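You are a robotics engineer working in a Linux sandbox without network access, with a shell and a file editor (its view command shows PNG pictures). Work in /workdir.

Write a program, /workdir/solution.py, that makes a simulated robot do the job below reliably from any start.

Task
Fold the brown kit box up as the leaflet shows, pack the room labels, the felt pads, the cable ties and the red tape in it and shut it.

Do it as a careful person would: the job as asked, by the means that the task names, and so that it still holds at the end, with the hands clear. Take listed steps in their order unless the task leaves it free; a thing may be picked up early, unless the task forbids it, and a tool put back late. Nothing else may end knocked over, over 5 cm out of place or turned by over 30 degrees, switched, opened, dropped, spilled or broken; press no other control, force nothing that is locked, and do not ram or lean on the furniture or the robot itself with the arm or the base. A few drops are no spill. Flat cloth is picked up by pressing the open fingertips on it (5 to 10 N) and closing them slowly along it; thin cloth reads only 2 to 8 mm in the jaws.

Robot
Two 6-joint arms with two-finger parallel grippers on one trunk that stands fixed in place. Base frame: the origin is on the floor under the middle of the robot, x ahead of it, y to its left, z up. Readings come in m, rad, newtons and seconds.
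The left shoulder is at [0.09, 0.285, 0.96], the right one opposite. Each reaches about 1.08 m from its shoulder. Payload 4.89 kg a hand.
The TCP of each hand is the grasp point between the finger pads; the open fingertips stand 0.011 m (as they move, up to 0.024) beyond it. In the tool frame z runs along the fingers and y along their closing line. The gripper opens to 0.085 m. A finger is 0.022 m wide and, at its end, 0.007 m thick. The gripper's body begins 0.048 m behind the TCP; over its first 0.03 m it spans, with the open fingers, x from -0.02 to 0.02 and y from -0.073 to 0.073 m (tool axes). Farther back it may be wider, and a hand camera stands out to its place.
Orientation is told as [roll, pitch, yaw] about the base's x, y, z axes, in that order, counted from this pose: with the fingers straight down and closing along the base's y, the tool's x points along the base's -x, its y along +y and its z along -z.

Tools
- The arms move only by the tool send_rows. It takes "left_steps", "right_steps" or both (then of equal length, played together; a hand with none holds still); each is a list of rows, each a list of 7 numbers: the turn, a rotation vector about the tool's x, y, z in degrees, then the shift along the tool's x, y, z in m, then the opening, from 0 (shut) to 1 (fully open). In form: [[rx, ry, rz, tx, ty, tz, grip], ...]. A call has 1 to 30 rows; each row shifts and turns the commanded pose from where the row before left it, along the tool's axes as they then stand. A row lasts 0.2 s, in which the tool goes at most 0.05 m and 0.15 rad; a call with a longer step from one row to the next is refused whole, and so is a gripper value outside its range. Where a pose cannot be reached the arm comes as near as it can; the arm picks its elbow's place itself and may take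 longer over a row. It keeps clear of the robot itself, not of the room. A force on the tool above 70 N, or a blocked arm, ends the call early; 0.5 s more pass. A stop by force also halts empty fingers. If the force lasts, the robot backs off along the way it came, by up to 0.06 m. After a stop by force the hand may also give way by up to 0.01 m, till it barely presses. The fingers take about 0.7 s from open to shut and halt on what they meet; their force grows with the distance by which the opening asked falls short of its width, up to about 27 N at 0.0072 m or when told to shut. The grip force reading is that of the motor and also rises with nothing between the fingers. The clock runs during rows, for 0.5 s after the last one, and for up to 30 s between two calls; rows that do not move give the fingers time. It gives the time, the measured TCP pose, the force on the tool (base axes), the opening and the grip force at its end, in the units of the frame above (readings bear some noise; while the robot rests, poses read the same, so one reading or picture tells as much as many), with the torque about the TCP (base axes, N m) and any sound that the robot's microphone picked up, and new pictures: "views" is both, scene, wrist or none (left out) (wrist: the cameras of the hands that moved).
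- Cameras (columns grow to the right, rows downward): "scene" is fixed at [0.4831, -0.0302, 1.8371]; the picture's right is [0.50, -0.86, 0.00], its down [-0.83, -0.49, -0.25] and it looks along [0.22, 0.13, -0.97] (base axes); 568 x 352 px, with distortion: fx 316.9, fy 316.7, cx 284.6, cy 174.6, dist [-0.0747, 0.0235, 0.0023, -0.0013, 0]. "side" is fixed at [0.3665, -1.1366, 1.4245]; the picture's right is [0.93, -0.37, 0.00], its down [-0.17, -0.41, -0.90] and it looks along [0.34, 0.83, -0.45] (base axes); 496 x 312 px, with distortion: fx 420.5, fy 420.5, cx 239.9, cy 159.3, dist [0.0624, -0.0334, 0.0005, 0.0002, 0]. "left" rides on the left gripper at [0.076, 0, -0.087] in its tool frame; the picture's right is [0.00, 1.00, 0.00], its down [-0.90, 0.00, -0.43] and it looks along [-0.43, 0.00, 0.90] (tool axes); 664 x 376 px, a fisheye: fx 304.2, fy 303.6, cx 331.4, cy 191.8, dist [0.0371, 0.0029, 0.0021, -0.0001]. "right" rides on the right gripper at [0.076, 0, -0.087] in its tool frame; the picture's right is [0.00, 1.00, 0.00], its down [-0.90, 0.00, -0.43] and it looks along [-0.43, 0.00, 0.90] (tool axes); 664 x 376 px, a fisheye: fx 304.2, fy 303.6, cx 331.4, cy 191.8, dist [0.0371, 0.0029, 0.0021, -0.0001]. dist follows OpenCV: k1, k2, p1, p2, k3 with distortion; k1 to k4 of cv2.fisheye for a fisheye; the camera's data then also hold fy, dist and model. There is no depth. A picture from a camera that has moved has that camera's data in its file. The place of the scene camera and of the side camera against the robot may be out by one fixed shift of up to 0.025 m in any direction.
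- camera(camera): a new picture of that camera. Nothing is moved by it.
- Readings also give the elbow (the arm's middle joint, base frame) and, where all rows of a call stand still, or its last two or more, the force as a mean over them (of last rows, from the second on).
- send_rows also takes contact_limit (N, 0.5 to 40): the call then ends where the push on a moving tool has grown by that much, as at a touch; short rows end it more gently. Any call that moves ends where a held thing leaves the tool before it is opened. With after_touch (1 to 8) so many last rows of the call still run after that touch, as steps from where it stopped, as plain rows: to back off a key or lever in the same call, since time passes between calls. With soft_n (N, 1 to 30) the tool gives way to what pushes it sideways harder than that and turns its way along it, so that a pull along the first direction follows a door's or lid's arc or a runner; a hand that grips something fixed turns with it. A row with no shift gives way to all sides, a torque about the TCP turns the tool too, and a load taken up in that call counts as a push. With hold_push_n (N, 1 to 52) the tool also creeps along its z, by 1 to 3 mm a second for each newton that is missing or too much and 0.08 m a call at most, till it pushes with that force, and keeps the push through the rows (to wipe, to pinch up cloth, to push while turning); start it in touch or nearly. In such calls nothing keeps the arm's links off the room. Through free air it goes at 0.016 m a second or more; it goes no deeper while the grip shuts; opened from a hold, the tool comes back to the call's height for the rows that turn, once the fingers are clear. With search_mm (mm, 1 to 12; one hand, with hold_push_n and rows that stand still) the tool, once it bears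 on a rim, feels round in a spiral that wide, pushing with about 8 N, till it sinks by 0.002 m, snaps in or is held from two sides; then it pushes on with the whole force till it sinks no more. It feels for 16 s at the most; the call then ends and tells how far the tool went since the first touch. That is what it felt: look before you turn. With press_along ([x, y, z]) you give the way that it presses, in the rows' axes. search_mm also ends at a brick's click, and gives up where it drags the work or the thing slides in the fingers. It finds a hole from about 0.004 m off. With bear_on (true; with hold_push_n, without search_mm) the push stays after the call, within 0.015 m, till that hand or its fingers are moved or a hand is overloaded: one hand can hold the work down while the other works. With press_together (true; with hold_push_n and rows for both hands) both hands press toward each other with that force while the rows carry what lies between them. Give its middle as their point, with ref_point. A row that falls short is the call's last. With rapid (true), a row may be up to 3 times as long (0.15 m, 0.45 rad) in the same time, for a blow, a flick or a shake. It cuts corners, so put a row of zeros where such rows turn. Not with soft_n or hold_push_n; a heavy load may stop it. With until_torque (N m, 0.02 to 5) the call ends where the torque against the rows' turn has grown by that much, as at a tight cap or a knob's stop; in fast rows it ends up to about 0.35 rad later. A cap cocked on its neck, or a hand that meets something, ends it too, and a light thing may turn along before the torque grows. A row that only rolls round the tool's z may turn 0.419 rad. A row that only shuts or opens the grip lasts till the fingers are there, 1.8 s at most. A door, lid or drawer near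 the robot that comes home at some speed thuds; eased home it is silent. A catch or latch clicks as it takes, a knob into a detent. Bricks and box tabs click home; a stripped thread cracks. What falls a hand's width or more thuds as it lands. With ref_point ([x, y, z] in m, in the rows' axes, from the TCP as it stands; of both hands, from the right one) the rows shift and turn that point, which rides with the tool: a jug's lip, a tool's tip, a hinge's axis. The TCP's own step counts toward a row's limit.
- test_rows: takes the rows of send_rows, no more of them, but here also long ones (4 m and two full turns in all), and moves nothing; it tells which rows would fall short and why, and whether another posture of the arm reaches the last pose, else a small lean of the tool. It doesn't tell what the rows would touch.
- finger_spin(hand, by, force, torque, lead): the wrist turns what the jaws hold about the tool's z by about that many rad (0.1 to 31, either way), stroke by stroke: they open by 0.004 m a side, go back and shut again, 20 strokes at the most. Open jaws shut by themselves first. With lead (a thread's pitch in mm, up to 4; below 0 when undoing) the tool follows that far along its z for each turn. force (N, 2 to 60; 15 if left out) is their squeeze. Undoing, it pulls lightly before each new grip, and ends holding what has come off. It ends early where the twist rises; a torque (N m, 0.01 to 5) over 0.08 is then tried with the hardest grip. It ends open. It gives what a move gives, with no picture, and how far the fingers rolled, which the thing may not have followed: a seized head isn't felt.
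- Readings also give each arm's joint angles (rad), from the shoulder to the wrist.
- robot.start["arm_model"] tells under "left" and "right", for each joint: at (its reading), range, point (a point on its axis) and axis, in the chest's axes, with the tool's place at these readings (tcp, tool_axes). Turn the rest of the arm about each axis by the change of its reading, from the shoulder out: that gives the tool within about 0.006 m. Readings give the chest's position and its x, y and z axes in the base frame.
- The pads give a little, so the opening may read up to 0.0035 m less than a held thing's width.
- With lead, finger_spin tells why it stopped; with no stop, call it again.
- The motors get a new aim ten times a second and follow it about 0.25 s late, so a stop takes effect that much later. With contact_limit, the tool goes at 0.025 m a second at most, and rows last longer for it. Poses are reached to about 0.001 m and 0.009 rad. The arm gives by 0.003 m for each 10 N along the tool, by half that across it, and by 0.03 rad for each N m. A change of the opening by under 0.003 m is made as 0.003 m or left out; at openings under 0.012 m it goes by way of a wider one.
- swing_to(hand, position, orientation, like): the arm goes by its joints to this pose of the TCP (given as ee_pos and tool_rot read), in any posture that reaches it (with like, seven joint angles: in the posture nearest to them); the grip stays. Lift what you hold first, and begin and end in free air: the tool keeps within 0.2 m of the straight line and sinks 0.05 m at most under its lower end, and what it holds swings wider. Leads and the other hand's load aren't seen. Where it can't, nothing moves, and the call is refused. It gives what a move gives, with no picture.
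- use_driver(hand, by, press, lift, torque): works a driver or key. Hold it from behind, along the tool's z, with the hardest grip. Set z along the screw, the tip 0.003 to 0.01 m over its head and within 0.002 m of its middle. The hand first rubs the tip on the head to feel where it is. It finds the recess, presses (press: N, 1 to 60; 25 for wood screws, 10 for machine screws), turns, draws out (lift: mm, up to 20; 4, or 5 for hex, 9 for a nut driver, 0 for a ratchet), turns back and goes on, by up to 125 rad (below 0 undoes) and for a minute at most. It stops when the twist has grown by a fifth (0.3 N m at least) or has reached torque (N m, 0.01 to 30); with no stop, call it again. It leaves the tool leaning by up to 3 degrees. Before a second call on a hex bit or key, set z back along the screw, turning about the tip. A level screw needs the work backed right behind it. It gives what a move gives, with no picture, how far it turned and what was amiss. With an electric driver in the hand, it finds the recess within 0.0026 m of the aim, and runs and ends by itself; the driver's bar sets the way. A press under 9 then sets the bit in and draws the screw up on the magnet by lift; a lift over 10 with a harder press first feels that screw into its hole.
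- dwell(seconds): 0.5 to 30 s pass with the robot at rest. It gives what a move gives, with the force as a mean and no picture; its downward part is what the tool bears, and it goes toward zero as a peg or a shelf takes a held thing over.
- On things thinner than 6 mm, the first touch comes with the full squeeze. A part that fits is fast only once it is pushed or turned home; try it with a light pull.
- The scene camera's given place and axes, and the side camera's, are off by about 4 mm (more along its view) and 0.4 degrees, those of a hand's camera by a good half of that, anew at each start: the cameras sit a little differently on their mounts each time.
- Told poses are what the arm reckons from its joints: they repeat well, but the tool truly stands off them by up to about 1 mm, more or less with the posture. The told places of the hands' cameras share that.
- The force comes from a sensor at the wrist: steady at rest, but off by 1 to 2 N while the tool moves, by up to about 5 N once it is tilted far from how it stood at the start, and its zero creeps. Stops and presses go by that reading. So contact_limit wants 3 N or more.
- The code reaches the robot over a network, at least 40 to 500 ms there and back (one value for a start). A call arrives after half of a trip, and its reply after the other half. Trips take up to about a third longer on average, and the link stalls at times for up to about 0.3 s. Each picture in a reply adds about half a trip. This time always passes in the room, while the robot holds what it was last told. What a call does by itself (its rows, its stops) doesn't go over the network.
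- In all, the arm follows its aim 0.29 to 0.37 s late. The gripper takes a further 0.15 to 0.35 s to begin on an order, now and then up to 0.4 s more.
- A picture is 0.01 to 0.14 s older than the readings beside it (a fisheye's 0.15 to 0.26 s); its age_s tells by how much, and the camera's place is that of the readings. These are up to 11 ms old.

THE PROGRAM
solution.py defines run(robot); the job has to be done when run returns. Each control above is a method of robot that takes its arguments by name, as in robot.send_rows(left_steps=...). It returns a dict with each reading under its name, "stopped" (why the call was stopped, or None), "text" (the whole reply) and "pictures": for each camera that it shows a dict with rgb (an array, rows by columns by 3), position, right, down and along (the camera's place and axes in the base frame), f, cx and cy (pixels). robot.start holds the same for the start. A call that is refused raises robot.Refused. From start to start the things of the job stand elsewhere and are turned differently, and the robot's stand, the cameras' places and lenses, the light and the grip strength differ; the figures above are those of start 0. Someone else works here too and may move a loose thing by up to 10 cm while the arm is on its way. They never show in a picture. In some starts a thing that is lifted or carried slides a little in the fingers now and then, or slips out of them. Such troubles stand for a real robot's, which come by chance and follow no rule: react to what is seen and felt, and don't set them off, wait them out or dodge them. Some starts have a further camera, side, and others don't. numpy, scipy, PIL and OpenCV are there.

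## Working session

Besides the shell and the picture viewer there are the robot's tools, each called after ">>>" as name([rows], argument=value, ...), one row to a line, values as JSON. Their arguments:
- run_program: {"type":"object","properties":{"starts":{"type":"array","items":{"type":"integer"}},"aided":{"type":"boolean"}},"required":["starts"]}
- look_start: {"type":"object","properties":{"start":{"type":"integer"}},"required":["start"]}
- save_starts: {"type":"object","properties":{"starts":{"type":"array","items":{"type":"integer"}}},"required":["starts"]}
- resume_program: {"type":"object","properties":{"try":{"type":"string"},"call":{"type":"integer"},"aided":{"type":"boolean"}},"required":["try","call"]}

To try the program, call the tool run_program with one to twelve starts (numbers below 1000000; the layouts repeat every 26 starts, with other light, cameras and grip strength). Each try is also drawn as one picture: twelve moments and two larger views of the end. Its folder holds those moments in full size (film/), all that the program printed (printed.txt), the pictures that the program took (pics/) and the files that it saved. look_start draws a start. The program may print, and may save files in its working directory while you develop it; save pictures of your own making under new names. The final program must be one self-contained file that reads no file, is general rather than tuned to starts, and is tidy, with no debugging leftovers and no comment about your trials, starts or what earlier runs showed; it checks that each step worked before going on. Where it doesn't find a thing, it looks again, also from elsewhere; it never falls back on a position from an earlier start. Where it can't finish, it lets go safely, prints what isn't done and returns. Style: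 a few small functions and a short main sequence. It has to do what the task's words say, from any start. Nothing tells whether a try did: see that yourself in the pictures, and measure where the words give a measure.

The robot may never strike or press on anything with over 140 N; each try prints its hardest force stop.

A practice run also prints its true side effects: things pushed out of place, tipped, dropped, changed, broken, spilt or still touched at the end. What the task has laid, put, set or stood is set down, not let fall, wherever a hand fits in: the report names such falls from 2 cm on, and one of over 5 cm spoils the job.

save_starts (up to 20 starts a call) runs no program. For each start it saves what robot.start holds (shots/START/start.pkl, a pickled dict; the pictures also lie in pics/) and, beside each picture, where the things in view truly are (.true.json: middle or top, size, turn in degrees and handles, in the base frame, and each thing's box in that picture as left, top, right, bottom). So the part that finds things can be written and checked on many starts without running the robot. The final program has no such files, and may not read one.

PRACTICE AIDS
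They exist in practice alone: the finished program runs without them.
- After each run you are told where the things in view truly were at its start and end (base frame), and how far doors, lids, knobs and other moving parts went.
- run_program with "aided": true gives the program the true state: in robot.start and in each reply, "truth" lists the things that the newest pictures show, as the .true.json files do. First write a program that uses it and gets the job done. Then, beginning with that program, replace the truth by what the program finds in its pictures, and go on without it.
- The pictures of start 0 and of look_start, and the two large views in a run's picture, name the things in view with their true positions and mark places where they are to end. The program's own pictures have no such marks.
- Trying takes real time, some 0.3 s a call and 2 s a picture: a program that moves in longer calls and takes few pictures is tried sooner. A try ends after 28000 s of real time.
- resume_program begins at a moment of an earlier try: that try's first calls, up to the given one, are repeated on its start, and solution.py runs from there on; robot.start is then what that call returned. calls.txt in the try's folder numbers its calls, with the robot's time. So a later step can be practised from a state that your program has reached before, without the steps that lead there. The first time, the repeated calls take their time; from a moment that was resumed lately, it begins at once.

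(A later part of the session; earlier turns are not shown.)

```bash
cd /workdir && dev/sm
```

```text
== runs/046_start105 290 828.6 s camera
   c178 t512 fold_wing left | v25 r  err [1.1 3.3 0.3] FLAP=44/52 LW=92/91
   c187 t547 fold_wing right | v26 r  err [ 1.3  2.9 -0.2] FLAP=43/52 RW=93/91
== runs/046_start106 308 837.4 s camera
   c205 t590 fold_flap | v28 r  err [-1.7  3.4  0.5] FLAP=44/56
== runs/046_start108 293 909.7 s camera
   c36 t121 fold_side left | v13 r  err [-0.9 -2.7  0.2] RFE=-1/-13 RBE=-1/-13 LS=86/86 LFE=-1/-11 LBE=-1/-11
   c60 t205 fold_ear right back | v14 r  err [-0.4 -2.7  0.2] RFE=-2/-13 RBE=88/87 LFE=-1/-11 LBE=-4/-11
== runs/046_start112 287 829.7 s camera
   c253 t745 shut_lid | v39 l  err [ 2.7  0.  -0.3] LID=91/92 FLAP=90/86 LW=84/90
== runs/046_start113 304 847.4 s camera
   c215 t644 pack felt pads | TROUBLE c221 Trouble('stopped in row 18 (left hand): the held thing left the tool; the commanded pose is now the measured one')
== runs/046_start114 301 835.8 s camera
   c36 t110 fold_side left | v13 r  err [-2.6 -1.1  0.1] RFE=-2/-12 RBE=-0/-12 LS=86/86 LFE=-1/-10 LBE=-1/-10
   c191 t544 fold_wing right | v26 r  err [-2.   2.9  0.4] FLAP=43/52 RW=93/91
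   c198 t577 fold_flap | v27 r  err [-2.1  2.7  0.5] FLAP=50/58
== runs/046_start115 298 856.6 s camera
   c179 t527 fold_wing left | v24 r  err [ 1.3  3.9 -0.7] FLAP=43/52
   c179 t527 fold_wing left | v25 r  err [ 0.9  4.5 -0. ] FLAP=41/52 LW=92/90
   c188 t563 fold_wing right | v26 r  err [ 1.3  4.7 -0.7] FLAP=41/52 RW=94/91
   c195 t596 fold_flap | v27 r  err [ 1.1  4.8 -0.6] FLAP=49/58
   c264 t772 shut_lid | v43 l  err [-2.7  0.4 -0.3] LID=91/92 FLAP=62/86 LW=82/89
== runs/046_start116 342 890.9 s send_rows
   c19 t54 fold_side right | v11 r  err [-1.7 -2.9  0.4] RS=89/87 RFE=0/-13 RBE=-0/-13
   c43 t128 fold_side left | v12 r  err [-1.2 -2.6  0.6] RFE=-0/-13 RBE=-0/-13
   c187 t522 fold_wing left | v25 r  err [-3.  -2.2 -0.1]
   c187 t522 fold_wing left | v26 r  err [-2.8  0.5  0.4] FLAP=44/52 LW=93/91
   c196 t557 fold_wing right | v27 r  err [-2.9  1.   0.8] FLAP=43/52 RW=93/91
   c209 t604 open_lid | v29 r  err [-2.5 -3.2  0.8] BW=-2/2
   c258 t731 pack cable ties | TROUBLE c284 Trouble("the cable ties can't be seen")
   c286 t786 pack cable ties | !! c301 stopped in row 11 (left hand): the arm was blocked (forearm
   c286 t786 pack cable ties | TROUBLE c301 Trouble('stopped in row 11 (left hand): the arm was blocked (forearm on something outside); the commanded pose is now
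   c286 t786 pack cable ties | !! c303 stopped in row 2 (left hand): the arm was blocked (forearm o
   c303 t818 pack cable ties | TROUBLE c323 Trouble("the cable ties can't be seen")
   c325 t859 pack cable ties | !! c340 stopped in row 11 (left hand): the arm was blocked (forearm
   c325 t859 pack cable ties | TROUBLE c340 Trouble('stopped in row 11 (left hand): the arm was blocked (forearm on something outside); the commanded pose is now
   c325 t859 pack cable ties | !! c342 stopped in row 2 (left hand): the arm was blocked; the comma
```

```bash
cd /workdir; ls; wc -l src/*.py; ls runs | tail -12; cat dev/mk; cat dev/hook.py
```

```text
dev
pics
runs
shots
solution.py
src
start0
view
  117 src/a_model.py
  236 src/b_vision.py
  186 src/c_rig.py
  106 src/d_find.py
  299 src/e_fold.py
  188 src/f_pack.py
   49 src/g_main.py
 1181 total
045_start110
045_start111
045_start112
045_start113
046_start105
046_start106
046_start108
046_start112
046_start113
046_start114
046_start115
046_start116
#!/bin/bash
cd /workdir; cat src/[a-z]_*.py dev/hook.py "$@" > solution.py; python3 -c "import ast;ast.parse(open('solution.py').read())"

# ---- development hooks
import pickle
np.set_printoptions(precision=1, suppress=True, linewidth=200)
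def log(*a):
    with open('log.txt','a') as f: print(*a, file=f)
TRUTH = {}; NV=[0]
_hear = Job.hear
def hear(self, reply):
    _hear(self, reply)
    for t in reply.get('truth') or []: TRUTH[t['name'].replace('brown kit box ','').replace('lid wing','wing').replace('lid flap','flap')] = t
    if reply['stopped'] and 'as much as was asked' not in reply['stopped']: log('   !!', 'c%d' % NC[0], reply['stopped'][:60])
Job.hear = hear
_view = Job.view
def view(self, camera, centre, half=420):
    v = _view(self, camera, centre, half)
    NV[0] += 1
    pickle.dump(dict(camera=camera, pic=self.reply['pictures'][camera], centre=centre, half=half, blobs=self.left.blobs()+self.right.blobs(), state=dict(self.state), edge=self.edge, tint=self.tints[camera], truth=dict(TRUTH), clock=self.reply['clock']), open('v%03d.pkl' % NV[0],'wb'))
    return v
Job.view = view
def sh(k): return ''.join(w[0] for w in k.split()).upper() if k not in ('lid','flap') else k.upper()
import sys
MOCK = False
def flog(*a):
    with open('moves.txt','a') as f: print(*a, file=f)
def caller():
    f = sys._getframe(2); out = []
    while f and len(out) < 2:
        if f.f_code.co_name not in ('move','travel','dbg_move','back_out','dbg_look'): out.append('%s:%d' % (f.f_code.co_name, f.f_lineno))
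        f = f.f_back
    return '<'.join(out)
def tang(): return ' '.join('%s=%.0f' % (sh(k), t['now']) for k, t in TRUTH.items() if abs(t.get('now', 0)) > 1.5)
_move = Arm.move
def dbg_move(self, *a, **k):
    try: return _move(self, *a, **k)
    finally:
        t = TRUTH.get('brown kit box', {})
        flog('c%d t%.0f' % (NC[0], self.job.reply['clock']), self.name[0], caller(), 'e', np.round(self.pose()[0]-self.place).astype(int), 'F', self.force(), 'w%.1f' % self.width(), 'g%.0f' % self.read('finger_force'), ('H%.0f' % self.job.other(self).force()[2]) if self.job.other(self).pressing is not None else '', 'K%d' % self.job.heard.count('click'), t.get('centre'), t.get('yaw'), t.get('tilt'), tang())
Arm.move = dbg_move
NC = [0]; _hear2 = Job.hear
def hear2(self, reply):
    NC[0] += 1; _hear2(self, reply)
Job.hear = hear2
_locate = locate
def locate(job, view, scan=()):
    ok = _locate(job, view, scan); s = job.state; t = TRUTH.get('brown kit box')
    if t and not MOCK:
        off = ' '.join('%s=%.0f/%.0f' % (sh(k), s.get(k,0), TRUTH[k]['now']) for k in PANELS if k in TRUTH and (k in scan or abs(s.get(k,0)-TRUTH[k]['now']) > 5))
        log('  v%d' % NV[0], view.camera[0], '' if ok else 'LOST', 'err', np.array([s['x']-1000*t['centre'][0], s['y']-1000*t['centre'][1], wrap(s['yaw']-t['yaw'])]), off)
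    else: log('  v%d' % NV[0], view.camera[0], '' if ok else 'LOST', '%.0f %.0f %.1f' % (s['x'], s['y'], s['yaw']), ' '.join('%s=%.0f' % (sh(k), s[k]) for k in scan))
    return ok
_attempt = attempt
def attempt(job, step, *details, **k):
    def wrapped(job, *d):
        log('c%d t%.0f' % (NC[0], job.reply['clock']), step.__name__, *d)
        try: return step(job, *d)
        except Exception as e:
            log('  TROUBLE c%d' % NC[0], repr(e)[:150]); raise
        finally: pickle.dump(dict(state=job.state, table=job.table, edge=job.edge, goods=job.goods, tints=job.tints, set_folds=job.set_folds, heard=job.heard, arms={a.name: (a.place, a.axes, a.opening, a.pressing, a.unloaded) for a in (job.left, job.right)}), open('job%03d.pkl' % NC[0], 'wb'))
    wrapped.__name__ = step.__name__
    return _attempt(job, wrapped, *details, **k)

_hover = hover
def hover(job, arm, name):
    g = _hover(job, arm, name); t = TRUTH.get(name)
    e = (g['place'][:2] - 1000*np.array(t['centre'][:2]), wrap(g['yaw']-t['yaw'],180), t.get('tilt')) if t and not MOCK else ''
    log('  v%d' % NV[0], name, g['size'], 'fit %.2f' % g['fit'], 'box', (g['place']-job.point((0,0,0))) @ box_frame(job.state)[0][:, :2], *e)
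    return g
```

```bash
cd /workdir; cat src/a_model.py src/b_vision.py
```

```text
"""Folds the brown kit box as its leaflet shows, packs the four goods and shuts it.

Lengths are in mm, angles in degrees. The box frame has its origin under the middle
of the base, x toward the right side, y toward the lid and z up.
"""
import re

import cv2
import numpy as np
from scipy.optimize import least_squares, minimize
from scipy.spatial.transform import Rotation

X, Y, Z = np.eye(3)
HANDS = ("left", "right")
TABLE_HEIGHT = 740.0  # a first guess: the pictures and a touch correct it
CARD = 3.0
SIGN = {"right": 1, "left": -1, "back": 1, "front": -1}
GOODS = {  # size, hue, range of hue, least chroma
    "felt pads": ((55, 45, 20), 217, 11, 0.2),
    "red tape": ((54, 54, 19), 2, 10, 0.25),
    "room labels": ((70, 45, 18), 46, 8, 0.4),
    "cable ties": ((80, 30, 18), 135, 30, 0.1),
}


class Trouble(Exception):
    """A step did not go as it should."""


def require(condition, otherwise):
    if not condition:
        raise Trouble(otherwise)


# ---------------------------------------------------------------- geometry

def rot(axis, degrees):
    x, y, z = np.asarray(axis, float) / np.linalg.norm(axis)
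    k, a = np.array([[0, -z, y], [z, 0, -x], [-y, x, 0]]), np.radians(degrees)
    return np.eye(3) + np.sin(a) * k + (1 - np.cos(a)) * k @ k


def heading(degrees):
    return rot(Z, degrees) @ X


def bearing(vector):
    return np.degrees(np.arctan2(vector[1], vector[0]))


def wrap(degrees, period=360):
    return (degrees + period / 2) % period - period / 2


def tool(along, camera_side):
    """Tool axes with the fingers along one direction and the camera toward another."""
    z = np.asarray(along, float) / np.linalg.norm(along)
    x = camera_side - z * (camera_side @ z)
    x = x / np.linalg.norm(x)
    return np.column_stack([x, np.cross(z, x), z])


def panel(parent, hinge, outward, outline):
    faces = [(x, y, z) for z in (0, CARD) for x, y in outline]
    return parent, np.array([*hinge, CARD / 2]), np.asarray(outward, float), np.array(faces)


def strip(y0, half0, y1, half1):
    return [(-half0, y0), (half0, y0), (half1, y1), (-half1, y1)]


def blank():
    """Each panel's parent, hinge, outward direction and corners on the flat blank."""
    panels = {
        "base": panel(None, (0, 0), X, strip(-86.5, 96.5, 86.5, 96.5)),
        "front wall": panel("base", (0, -86.5), -Y, strip(-86.5, 98, -141.5, 98)),
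        "wall top": panel("front wall", (0, -141.5), -Y, strip(-141.5, 94, -148.3, 94)),
        "inner wall": panel("wall top", (0, -148.3), -Y, strip(-148.3, 94, -201, 90)),
        "back wall": panel("base", (0, 86.5), Y, strip(86.5, 98, 141.5, 98)),
        "lid": panel("back wall", (0, 141.5), Y, strip(141.5, 92, 304.5, 92)),
        "flap": panel("lid", (0, 304.5), Y, strip(304.5, 86.5, 349, 75.5)),
    }
    ear = [(99, 83.2), (149.3, 83.2), (149.3, 124), (139, 142.5), (99, 142.5)]
    wing = [(92, 145.5), (104, 151), (119.5, 165), (130, 181), (138.5, 203), (138.5, 278.5), (92, 297)]
    tab = [(36, -201), (68, -201), (66, -204), (38, -204)]
    for side in ("right", "left"):
        sx = SIGN[side]
        wall = [(sx * x, y) for x, y in [(96.5, -83.2), (151, -83.2), (151, 83.2), (96.5, 83.2)]]
        panels[f"{side} side"] = panel("base", (sx * 96.5, 0), sx * X, wall)
        panels[f"{side} wing"] = panel("lid", (sx * 92, 0), sx * X, [(sx * x, y) for x, y in wing])
        panels[f"{side} tab"] = panel("inner wall", (0, -201), -Y, [(sx * x, y) for x, y in tab])
        for end in ("front", "back"):
            sy = SIGN[end]
            outline = [(sx * x, sy * y) for x, y in ear]
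            panels[f"{side} {end} ear"] = panel(f"{side} side", (0, sy * 83.2), sy * Y, outline)
    return panels


PANELS = blank()


def box_frame(state):
    return rot(Z, state["yaw"]), np.array([state["x"], state["y"], state["z"]])


def box_solids(state):
    """The corners of every panel in the base frame, for the box's place and fold angles."""
    frames, solids = {None: box_frame(state)}, []
    for name, (parent, hinge, outward, corners) in PANELS.items():
        axes, origin = frames[parent]
        if state.get(name):
            fold = rot((outward[1], -outward[0], 0), state[name])
            axes, origin = axes @ fold, origin + axes @ (hinge - fold @ hinge)
        frames[name] = axes, origin
        solids.append(corners @ axes.T + origin)
    return solids


# ---------------------------------------------------------------- seeing

def project(picture, points):
    """Pixels and depths of base-frame points in a picture."""
    rays = points - 1000 * np.asarray(picture["position"])
    x, y, z = (rays @ np.asarray(picture[axis]) for axis in ("right", "down", "along"))
    k = picture.get("dist", np.zeros(5))
    if picture.get("model") == "fisheye":
        radius = np.hypot(x, y) + 1e-9
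        angle = np.arctan2(radius, z)
        scale = angle * np.polyval([*k[3::-1], 1], angle ** 2) / radius
        u, v = x * scale, y * scale
    else:
        x, y = x / np.maximum(z, 1), y / np.maximum(z, 1)
        r2 = np.minimum(x * x + y * y, 2)
        scale = np.polyval([k[4], k[1], k[0], 1], r2)
        u = x * scale + 2 * k[2] * x * y + k[3] * (r2 + 2 * x * x)
        v = y * scale + 2 * k[3] * x * y + k[2] * (r2 + 2 * y * y)
    pixels = [picture["f"] * u + picture["cx"], picture.get("fy", picture["f"]) * v + picture["cy"]]
    return np.stack(pixels, -1), z


def sample(image, spots):
    return cv2.remap(image.astype(np.float32), spots.astype(np.float32), None, cv2.INTER_LINEAR)


def depth(edge, points):
    """How far points lie inside the table's front edge (its inward bearing and its distance)."""
    return points[..., :2] @ heading(edge[0])[:2] - edge[1]


class View:
    """A picture redrawn as a map of the table's plane, one pixel to the millimetre."""

    def __init__(self, camera, picture, centre, half, blobs=(), edge=None, tint=None):
        self.camera, self.height = camera, centre[2]
        self.eye = 1000 * np.asarray(picture["position"])
        self.axes = np.column_stack([picture[axis] for axis in ("right", "down", "along")])
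        self.corner = np.asarray(centre[:2]) - half
        grid = np.stack(np.meshgrid(*[np.arange(2.0 * half)] * 2), -1) + self.corner
        pixels, _ = project(picture, np.dstack([grid, np.full(grid.shape[:2], self.height)]))
        rgb = np.asarray(picture["rgb"], np.float32)
        clear = np.pad(np.ones(np.array(rgb.shape[:2]) - 4, np.uint8), 2)
        for point, radius in blobs:
            pixel, distance = project(picture, point)
            if distance > 20:
                size = picture["f"] * radius / np.linalg.norm(point - self.eye)
                cv2.circle(clear, tuple(int(p) for p in pixel), int(size), 0, -1)
        self.seen = sample(clear, pixels) > 0.5
        self.rgb = cv2.GaussianBlur(sample(rgb, pixels), (0, 0), 1) + 3
        self.tint = self.balance(tint)
        self.sort_colours(depth(edge, grid) > 8 if edge else False)

    def balance(self, tint):
        """Takes the light's colour out, so that the grey table reads 1. Returns the table's tint."""
        colours = self.rgb[self.seen]
        require(len(colours), "the camera's view is blocked")
        colours = colours[colours[:, 1] >= 0.45 * np.percentile(colours[:, 1], 90)]
        warmth = np.log(colours[:, 0] / colours[:, 2])
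        if tint is not None and (greyish := abs(warmth - tint) < 0.2).sum() > 500:
            colours, warmth = colours[greyish], warmth[greyish]
        low, high = np.percentile(warmth, [10, 45])
        grey = np.median(colours[(warmth >= low) & (warmth <= high)], axis=0)
        self.rgb /= grey
        return np.log(grey[0] / grey[2])

    def sort_colours(self, on_table):
        """Tells the card from the grey table and from the redder floor."""
        red, green, blue = self.rgb.transpose(2, 0, 1)
        self.hue = cv2.cvtColor(cv2.GaussianBlur(self.rgb, (0, 0), 1), cv2.COLOR_RGB2HSV)[..., 0]
        self.brown, warmth = red - blue, np.log(red / blue)
        brownish = self.seen & (warmth > 0.3) & (red > 0.2)
        self.card = brownish & (self.hue > np.where(on_table, 20, 27)) & (self.hue < 41)
        self.table = self.seen & (abs(warmth) < 0.25) & (green > 0.4)
        self.ground = self.table | brownish & ~self.card & (self.hue < 26)
        self.evidence = self.card.astype(np.float32) - self.ground

    def spots(self, points, state):
        """Where base-frame points show on the map, given how the camera sits on its mount."""
        mount = np.array([state.get((self.camera, i), 0.0) for i in range(6)])
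        rays = points - self.eye - self.axes @ mount[:3]
        rays = rays + np.cross(self.axes @ np.radians(mount[3:]), rays)
        return self.eye[:2] + rays[..., :2] * (self.height - self.eye[2]) / rays[..., 2:] - self.corner

    def cover(self, solids, state):
        """The part of the map that convex solids cover."""
        mask = np.zeros(self.seen.shape, np.uint8)
        for solid in solids:
            hull = cv2.convexHull(np.round(8 * self.spots(solid, state)).astype(np.int32))
            cv2.fillConvexPoly(mask, hull, 1, shift=3)
        return mask


def outline_matches(view, state, reach):
    """Points on the box's expected outline, each with the card's edge found across it."""
    solids, first, rows = box_solids(state), 0, []
    spots = view.spots(np.vstack(solids), state)
    for solid in solids:
        hull = first + cv2.convexHull(spots[first:first + len(solid)].astype(np.float32), returnPoints=False)[:, 0]
        first += len(solid)
        for i, j in zip(hull, np.roll(hull, -1)):
            length = np.linalg.norm(spots[j] - spots[i])
            rows += [(i, j, d / length) for d in np.arange(4, length - 3, 5)]
    i, j, t = (np.array(column) for column in zip(*rows))
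    point = spots[i] + (spots[j] - spots[i]) * t[:, None]
    normal = (spots[j] - spots[i]) @ [[0, -1], [1, 0]]
    normal /= np.linalg.norm(normal, axis=1)[:, None]
    steps = np.arange(-reach - 4, reach + 5)
    across = point[:, None] + normal[:, None] * steps[:, None]
    covered = sample(view.cover(solids, state), across)[:, reach + 6:reach + 12].max(1) > 0.5
    brown, card, ground = (sample(layer, across) for layer in (view.brown, view.card, view.ground))
    drop = (brown[:, 3:-5] - brown[:, 5:-3]) * (card[:, :-8] > 0.5) * (ground[:, 8:] > 0.5)
    weight = np.maximum(drop - 0.5 * drop.max(1, keepdims=True), 0)
    weight *= abs(steps[4:-4] - steps[4:-4][drop.argmax(1), None]) <= 3
    keep = ~covered & (drop.max(1) > 0.03)
    found = (weight @ steps[4:-4])[keep] / weight.sum(1)[keep] + (point * normal).sum(1)[keep]
    return i[keep], j[keep], t[keep, None], normal[keep], found


def fit_box(views, state, freedom, reaches=(14, 8, 4, 4)):
    """Fits the values named in freedom (with their spreads) to the card's outline in the views."""
    keys, spread = list(freedom), np.array(list(freedom.values()), float)
    prior = np.array([state.get(key, 0.0) for key in keys])

    def trial(change):
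        return {**state, **dict(zip(keys, prior + change * spread))}

    def misses(change, matches):
        now = trial(change)
        corners, parts = np.vstack(box_solids(now)), []
        for view, (i, j, t, normal, found) in zip(views, matches):
            spots = view.spots(corners, now)
            parts.append(((spots[i] + (spots[j] - spots[i]) * t) * normal).sum(1) - found)
        return np.concatenate(parts)

    def costs(change, matches, slack):
        return np.concatenate([change, slack * np.arctan(misses(change, matches) / slack)])

    change = np.zeros(len(keys))
    for reach in reaches:
        matches = [outline_matches(view, trial(change), reach) for view in views]
        change = least_squares(costs, change, max_nfev=8, args=(matches, reach / 2)).x
    return trial(change), int((abs(misses(change, matches)) < 1.5).sum())


def search_box(view, state, yaws):
    """The box's place on a map, roughly: its shape is tried everywhere at each yaw."""
    def shrink(image):
        return cv2.resize(image.astype(np.float32), None, fx=0.25, fy=0.25, interpolation=cv2.INTER_AREA)

    evidence, best = np.pad(shrink(view.evidence), 60), (-np.inf, state)
    for yaw in yaws:
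        turned = {**state, "yaw": yaw}
        inside = shrink(view.cover(box_solids(turned), turned))
        around = cv2.dilate(inside, np.ones((11, 11))) - inside
        shape = inside / inside.sum() - around / around.sum()
        left, top, width, height = cv2.boundingRect((shape != 0).astype(np.uint8))
        scores = cv2.matchTemplate(evidence, shape[top:top + height, left:left + width], cv2.TM_CCORR)
        _, score, _, (column, row) = cv2.minMaxLoc(scores)
        if score > best[0]:
            best = score, {**turned, "x": state["x"] + 4 * (column - 60 - left), "y": state["y"] + 4 * (row - 60 - top)}
    return best


def scan_fold(view, state, name):
    """The fold angle of one panel that explains the map best, to about ten degrees."""
    def score(angle):
        trial = {**state, name: angle}
        return (view.evidence * view.cover(box_solids(trial), trial)).sum() - 2 * abs(angle - state.get(name, 0))

    return max([state.get(name, 0), *range(0, 101, 10)], key=score)


def find_edge(views, state):
    """The table's front edge: the line before the box where the grey top begins."""
    centre, layers = np.array([state["x"], state["y"]]), []
    for view in views:
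        clear = cv2.dilate(view.cover(box_solids(state), state), np.ones((15, 15))) == 0
        layers.append((view, view.table & clear, view.seen & ~view.table & clear))
    inward, sideways = np.meshgrid(np.arange(-320, 0, 2.0), np.arange(-420, 421, 10.0))

    def contrast(angle):
        points = centre + np.dstack([inward, sideways, 0 * inward]) @ rot(Z, angle).T[:, :2]
        points, total = np.dstack([points, np.full(inward.shape, state["z"])]), 0
        for view, table, beyond in layers:
            spots = view.spots(points, state)
            total = total + (sample(table, spots)[:, 4:] * sample(beyond, spots)[:, :-4]).sum(0)
        total = np.convolve(total, np.ones(4), "same")
        return total.max(), angle, centre @ heading(angle)[:2] + inward[0, total.argmax()] + 3

    rough = max(contrast(bearing(centre) + turn) for turn in range(-50, 51, 2))
    return max(contrast(rough[1] + turn) for turn in np.arange(-2, 2.1, 0.5))[1:]


def good_solid(name, size, x, y, yaw, floor):
    """The corners of a good that lies on a floor; the tape is a ring."""
    if name == "red tape" and size[0] == size[1]:
        corners = [(*heading(a)[:2], z) for a in range(0, 360, 20) for z in (0, 2)]
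    else:
        corners = [(a, b, z) for a in (-1, 1) for b in (-1, 1) for z in (0, 2)]
    return np.array(corners) * size / 2 @ rot(Z, yaw).T + (x, y, floor)


def fit_good(view, state, name, size, hull):
    """How well a good of this size explains a coloured patch, and where it then lies."""
    def overlap(pose):
        solid = good_solid(name, size, *pose, state["z"] + CARD)
        shape = cv2.convexHull(view.spots(solid, state).astype(np.float32))
        shared = cv2.intersectConvexConvex(shape, hull)[0]
        return shared / (cv2.contourArea(shape) + cv2.contourArea(hull) - shared)

    middle, sides, angle = cv2.minAreaRect(hull)
    lift = (CARD + size[2] / 2) / (view.eye[2] - view.height)
    middle = (1 - lift) * (middle + view.corner) + lift * view.eye[:2]
    guess = np.array([*middle, angle + 90 * (sides[0] < sides[1])])
    simplex = np.vstack([guess, guess + np.diag([3, 3, 6])])
    best = minimize(lambda pose: -overlap(pose), guess, method="Nelder-Mead", options={"initial_simplex": simplex, "xatol": 0.1})
    return {"name": name, "fit": -best.fun, "place": np.array([*best.x[:2], 0]), "yaw": best.x[2], "size": size}


def find_good(view, state, name):
    """The patch of the good's colour that is most like the good, lying on any of its faces."""
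    (length, width, height), hue, hue_range, chroma = GOODS[name]
    mask = view.seen & (abs(wrap(view.hue - hue)) < hue_range) & (np.ptp(view.rgb, axis=2) > chroma)
    mask = cv2.morphologyEx(mask.astype(np.uint8), cv2.MORPH_OPEN, np.ones((3, 3)))
    mask = cv2.morphologyEx(mask, cv2.MORPH_CLOSE, np.ones((9, 9)))
    found = []
    for contour in cv2.findContours(mask, cv2.RETR_EXTERNAL, cv2.CHAIN_APPROX_SIMPLE)[0]:
        hull = cv2.convexHull(contour.astype(np.float32))
        if 500 < cv2.contourArea(hull) < 9000:
            for size, doubt in (((length, width, height), 0), ((length, height, width), 0.1), ((width, height, length), 0.1)):
                good = fit_good(view, state, name, size, hull)
                found.append({**good, "fit": good["fit"] - doubt})
    return max((good for good in found if good["fit"] > 0.5), key=lambda good: good["fit"], default=None)
```

```bash
cd /workdir; cat src/c_rig.py src/d_find.py
```

```text
# ---------------------------------------------------------------- moving

def tip_length(opening):
    """How far the fingertips stand beyond the TCP."""
    return np.sqrt(57.15 ** 2 - (opening / 2 - 5.5) ** 2) - 32.8


def stay(rows, opening=None):
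    return [(None, None, opening)] * rows


class Arm:
    """One arm. A waypoint is (TCP, tool axes, opening); None leaves a part as it is."""

    def __init__(self, job, name):
        self.job, self.name = job, name
        self.shoulder = 1000 * (np.array(job.reply["chest position"]) + job.reply["arm_model"][name]["point"][0])
        self.opening = min(self.width(), 85)
        self.pressing = self.unloaded = None
        self.sync()

    def read(self, what):
        return np.array(self.job.reply[f"{self.name}_{what}"])

    def force(self):
        return self.read("force")

    def width(self):
        return 1000 * float(self.read("gripper_width"))

    def pose(self):
        return 1000 * self.read("ee_pos"), Rotation.from_euler("xyz", self.read("tool_rot")).as_matrix() @ rot(Y, 180)

    def sync(self):
        self.place, self.axes = self.pose()

    def spare_reach(self, place, axes):
        wrist = place - 242 * axes[:, 2] - self.shoulder
        flat = np.sqrt(max(wrist[0] ** 2 + wrist[1] ** 2 - 134 ** 2, 0))
        return 817 - np.hypot(flat - 100, wrist[2])

    def blobs(self):
        """Balls that cover the hand as a camera sees it."""
        place, axes = self.pose()
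        half = self.width() / 2
        balls = [(0, 0, -60, 30), (0, 0, -100, 48), (80, 0, -98, 32), (0, 0, -160, 52), (0, 0, -242, 70)]
        for side in (1, -1):
            balls += [(0, side * y, z, r) for y, z, r in ((half + 4, 12, 13), (half + 6, -8, 14), (half + 12, -28, 19), (45, -58, 24))]
        return [(place + axes @ ball[:3], ball[3]) for ball in balls]

    def divide(self, way, step, turn):
        place, axes, opening, stops = self.place, self.axes, self.opening, []
        for goal, goal_axes, goal_opening in way:
            shift = np.zeros(3) if goal is None else goal - place
            spin = np.zeros(3) if goal_axes is None else Rotation.from_matrix(axes.T @ goal_axes).as_rotvec()
            opening = opening if goal_opening is None else goal_opening
            count = int(np.ceil(max(np.linalg.norm(shift) / step, np.degrees(np.linalg.norm(spin)) / turn, 1e-3)))
            for _ in range(count):
                place, axes = place + shift / count, axes @ Rotation.from_rotvec(spin / count).as_matrix()
                stops.append((place, axes, opening))
        return stops

    @staticmethod
    def row(start, goal):
        spin = Rotation.from_matrix(start[1].T @ goal[1]).as_rotvec(degrees=True)
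        shift = start[1].T @ (goal[0] - start[0]) / 1000
        return [float(value) for value in (*spin, *shift, goal[2] / 85)]

    def move(self, way, step=45, turn=8, carrying=False, **options):
        """Follows the waypoints. Returns whether a touch that was asked for ended the move."""
        stops = self.divide(way, step, turn)
        self.job.looked = None
        while stops:
            part, stops = stops[:29], stops[29:]
            rows = [self.row(*pair) for pair in zip([(self.place, self.axes), *part], part)]
            self.job.hear(self.job.robot.send_rows(**{f"{self.name}_steps": rows}, views="none", **options))
            self.place, self.axes, self.opening = part[-1]
            stopped = self.job.reply["stopped"]
            if not stopped and "out of reach" not in self.job.reply["text"]:
                continue
            self.sync()
            if stopped and "as much as was asked" in stopped:
                return True
            if not stopped or carrying or "held thing left" not in stopped:
                raise Trouble(stopped or f"the {self.name} hand can't reach")
            self.job.other(self).bear_down()
            done = re.search(r"row (\d+)", stopped)
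            stops = self.divide(part[int(done[1]) - 1 if done else -1:], step, turn) + stops
        return False

    def bear_down(self):
        """Brings a hold up to its force; any stop of either hand slackens it."""
        if self.pressing is None:
            return
        self.sync()
        for _ in range(3):
            change = (self.force() - self.unloaded - 38 * Z) * (0.25, 0.25, 0.45)
            if np.linalg.norm(change) > 1:
                self.move([(self.place + change / 2, None, None), (self.place + change, None, None)] + stay(2))
        require(self.force()[2] - self.unloaded[2] > 25, "the hold is too light")

    def twist(self, place, axes):
        """The wrist's roll at a pose; it can't pass 180 degrees."""
        untilt = Rotation.align_vectors([-Z], [axes[:, 2]])[0]
        return wrap(bearing(untilt.apply(axes[:, 0])) - bearing(self.shoulder - place))

    def travel(self, waypoint, clear=130, carrying=False):
        """Goes to a waypoint over the box, rolling the wrist the way that its joint allows."""
        place, axes, opening = waypoint
        self.leave()
        start = self.place + Z * max(self.job.table + clear - self.place[2], 0)
        goal = place + Z * max(self.job.table + clear - place[2], 0)
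        way = [(start, None, None)]
        first, last = self.twist(start, self.axes), self.twist(goal, axes)
        if abs(last - first) > 120:
            middle = (start + goal) / 2
            side = heading(bearing(self.shoulder - middle) + (first + last) / 2)
            way.append((middle, tool(self.axes[:, 2] + axes[:, 2], side), opening))
        self.move(way + [(goal, axes, opening), waypoint] + stay(4), carrying=carrying)
        self.sync()

    def back_out(self, distance=120):
        self.pressing = None
        self.move([(self.place - distance * self.axes[:, 2], None, None)] + stay(3))
        self.sync()

    def leave(self):
        """Ends a hold."""
        if self.pressing is not None:
            self.pressing = None
            self.move([(self.place + 30 * Z, None, None), (self.place + 130 * Z, None, None)] + stay(3))
            self.sync()


class Job:
    """The robot, and what is known of the table and the box."""

    def __init__(self, robot):
        self.robot, self.reply, self.heard = robot, robot.start, ""
        self.left, self.right = Arm(self, "left"), Arm(self, "right")
        self.fixed_cameras = [name for name in ("scene", "side") if name in robot.start["pictures"]]
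        self.table = TABLE_HEIGHT
        self.state = {"x": 650.0, "y": 0.0, "z": TABLE_HEIGHT, "yaw": 0.0}
        self.edge = self.looked = None
        self.goods, self.tints, self.set_folds = {}, {}, set()

    def hear(self, reply):
        self.reply = {**self.reply, **reply}
        self.heard += "".join(re.findall(r"heard.*", reply["text"]))

    def dwell(self, seconds):
        self.hear(self.robot.dwell(seconds=seconds))

    def expect(self, angle, *names):
        self.state.update(dict.fromkeys(names, angle))

    def follow(self, arm, box_direction):
        """Takes the box to be where the wall between the fingers has drawn the hand."""
        direction = self.direction(box_direction)
        shift = direction * (direction @ (arm.pose()[0] - arm.place))
        self.state.update(x=self.state["x"] + shift[0], y=self.state["y"] + shift[1])

    def other(self, arm):
        return self.right if arm is self.left else self.left

    def point(self, box_point):
        return np.array([self.state["x"], self.state["y"], self.table]) + self.direction(box_point)

    def direction(self, box_vector):
        return rot(Z, self.state["yaw"]) @ box_vector

    def at(self, tip, axes, opening=0, pad=None):
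        """The waypoint that puts the fingertips, or the one toward pad, at a box-frame point."""
        side = 0 if pad is None else np.sign(axes[:, 1] @ pad)
        tcp = np.asarray(tip, float) - axes @ (0, side * opening / 2, tip_length(opening))
        return self.point(tcp), self.direction(axes), opening

    def view(self, camera, centre, half=420):
        self.hear(self.robot.camera(camera=camera))
        blobs = self.left.blobs() + self.right.blobs()
        centre = (*centre[:2], self.state["z"])
        view = View(camera, self.reply["pictures"][camera], centre, half, blobs, self.edge, self.tints.get(camera))
        self.tints.setdefault(camera, view.tint)
        return view


# ---------------------------------------------------------------- finding the box

def camera_over(arm, point, side, height, slant=0):
    """A waypoint from which the hand's camera looks down on a point, or as near as the arm gets."""
    tilt = rot(np.cross(Z, side), slant)
    axes = tilt @ tool(0.14 * side - Z, side)
    place = point + height * tilt @ Z - axes @ (76, 0, -87)
    while arm.spare_reach(place, axes) < 15:
        place = place + 10 * heading(bearing(arm.shoulder - place))
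    return place, axes, 0


def freedom(job):
    """What may have changed since the last look, and by how much."""
    loose = [name for name in PANELS if name != "base" and "tab" not in name and name not in job.set_folds]
    return {"x": 10, "y": 10, "yaw": 3, **{name: 4 if abs(job.state.get(name, 0)) > 5 else 0.7 for name in loose}}


def locate(job, view, scan=()):
    """Fits the box to a view, from where it was and from where its shape now matches best."""
    fits = []
    for start in (job.state, search_box(view, job.state, job.state["yaw"] + np.arange(-12, 13, 4))[1]):
        for name in scan:
            start = {**start, name: scan_fold(view, start, name)}
        fits.append(fit_box([view], start, {**freedom(job), **dict.fromkeys(scan, 8)}))
    state, support = max(fits, key=lambda fit: fit[1])
    if support > 40:
        job.state = state
    return support > 40


def search_room(job, camera="scene"):
    """Finds the box anywhere on the table, with a fixed camera."""
    view = job.view(camera, (650, -100), 750)
    score, state = search_box(view, {**job.state, "x": 650.0, "y": -100.0}, range(0, 360, 5))
    require(score > 0.7, "the box is not to be seen")
    job.state = fit_box([view], state, {"x": 20, "y": 20, "yaw": 5})[0]
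    return view


def look(job, arm, y, scan=(), slant=0):
    """Looks at the box from above and updates its place and folds, unless nothing has moved."""
    if job.looked == (arm, y) and not scan:
        return
    for _ in range(2):
        side = job.direction(X) * np.sign(job.direction(X) @ (arm.shoulder - job.point((0, y, 0))))
        arm.travel(camera_over(arm, job.point((0, y, 0)), side, 315, slant))
        if locate(job, job.view(arm.name, job.point((0, 70, 0))), scan):
            job.looked = arm, y
            return
        search_room(job)
    raise Trouble("the box is not where it was seen")


def park(job, arm):
    """Takes a hand to its own side, out of the other's way and out of the picture."""
    place = arm.shoulder + (520, -np.sign(arm.shoulder[1]) * 30, 40)
    arm.travel((place, tool(-Z, -X), 0))


def calibrate(job, arm, y):
    """Looks at the flat blank from three sides, to learn how the hand's camera sits."""
    views = []
    for turn in (-85, 0, 85):
        point = job.point((0, y, 0))
        side = heading(bearing(arm.shoulder - point) + turn)
        arm.travel(camera_over(arm, point + 30 * side, side, 300))
        views.append(job.view(arm.name, job.point((0, 70, 0))))
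        before = job.point((0, 70, 0))
        require(locate(job, views[-1]), "the blank is not where it was seen")
        require(len(views) == 1 or np.linalg.norm(job.point((0, 70, 0)) - before) < 12, "the blank has moved")
    mount = {(arm.name, i): 3 if i < 3 else 0.25 for i in range(6)}
    job.expect(0, *PANELS)
    job.state = fit_box(views, job.state, {"x": 10, "y": 10, "yaw": 3, **mount})[0]


def feel_table(job, arm):
    """Touches the lid lightly, for the table's height."""
    axes = tool(-Z, X * np.sign(job.direction(X) @ (arm.shoulder - job.point((0, 200, 0)))))
    arm.travel(job.at((0, 200, 40), axes))
    require(arm.move([job.at((0, 200, -25), axes)], step=3, contact_limit=4), "no table was felt")
    job.table = arm.pose()[0][2] - tip_length(0) - CARD
    arm.back_out()


def survey(job):
    """Finds the blank, the table's edge and height, and roughly the goods."""
    for arm in (job.left, job.right):
        park(job, arm)
    scene = search_room(job)
    in_scene = fit_box([scene], job.state, {"x": 20, "y": 20, "yaw": 5, "z": 15})[0]
    job.edge = find_edge([scene], in_scene)
    calibrate(job, job.right, 110)
    feel_table(job, job.right)
    error = box_frame(job.state)[1] - box_frame(in_scene)[1]
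    if np.linalg.norm(error) > 45:
        raise Trouble("the blank has moved")
    for i, value in enumerate(scene.axes.T @ error):
        job.state["scene", i] = job.state.get(("scene", i), 0) + value
    job.edge = find_edge([scene], job.state)
    for name in GOODS:
        job.goods[name] = find_good(scene, job.state, name)
    park(job, job.right)
    calibrate(job, job.left, -30)
```

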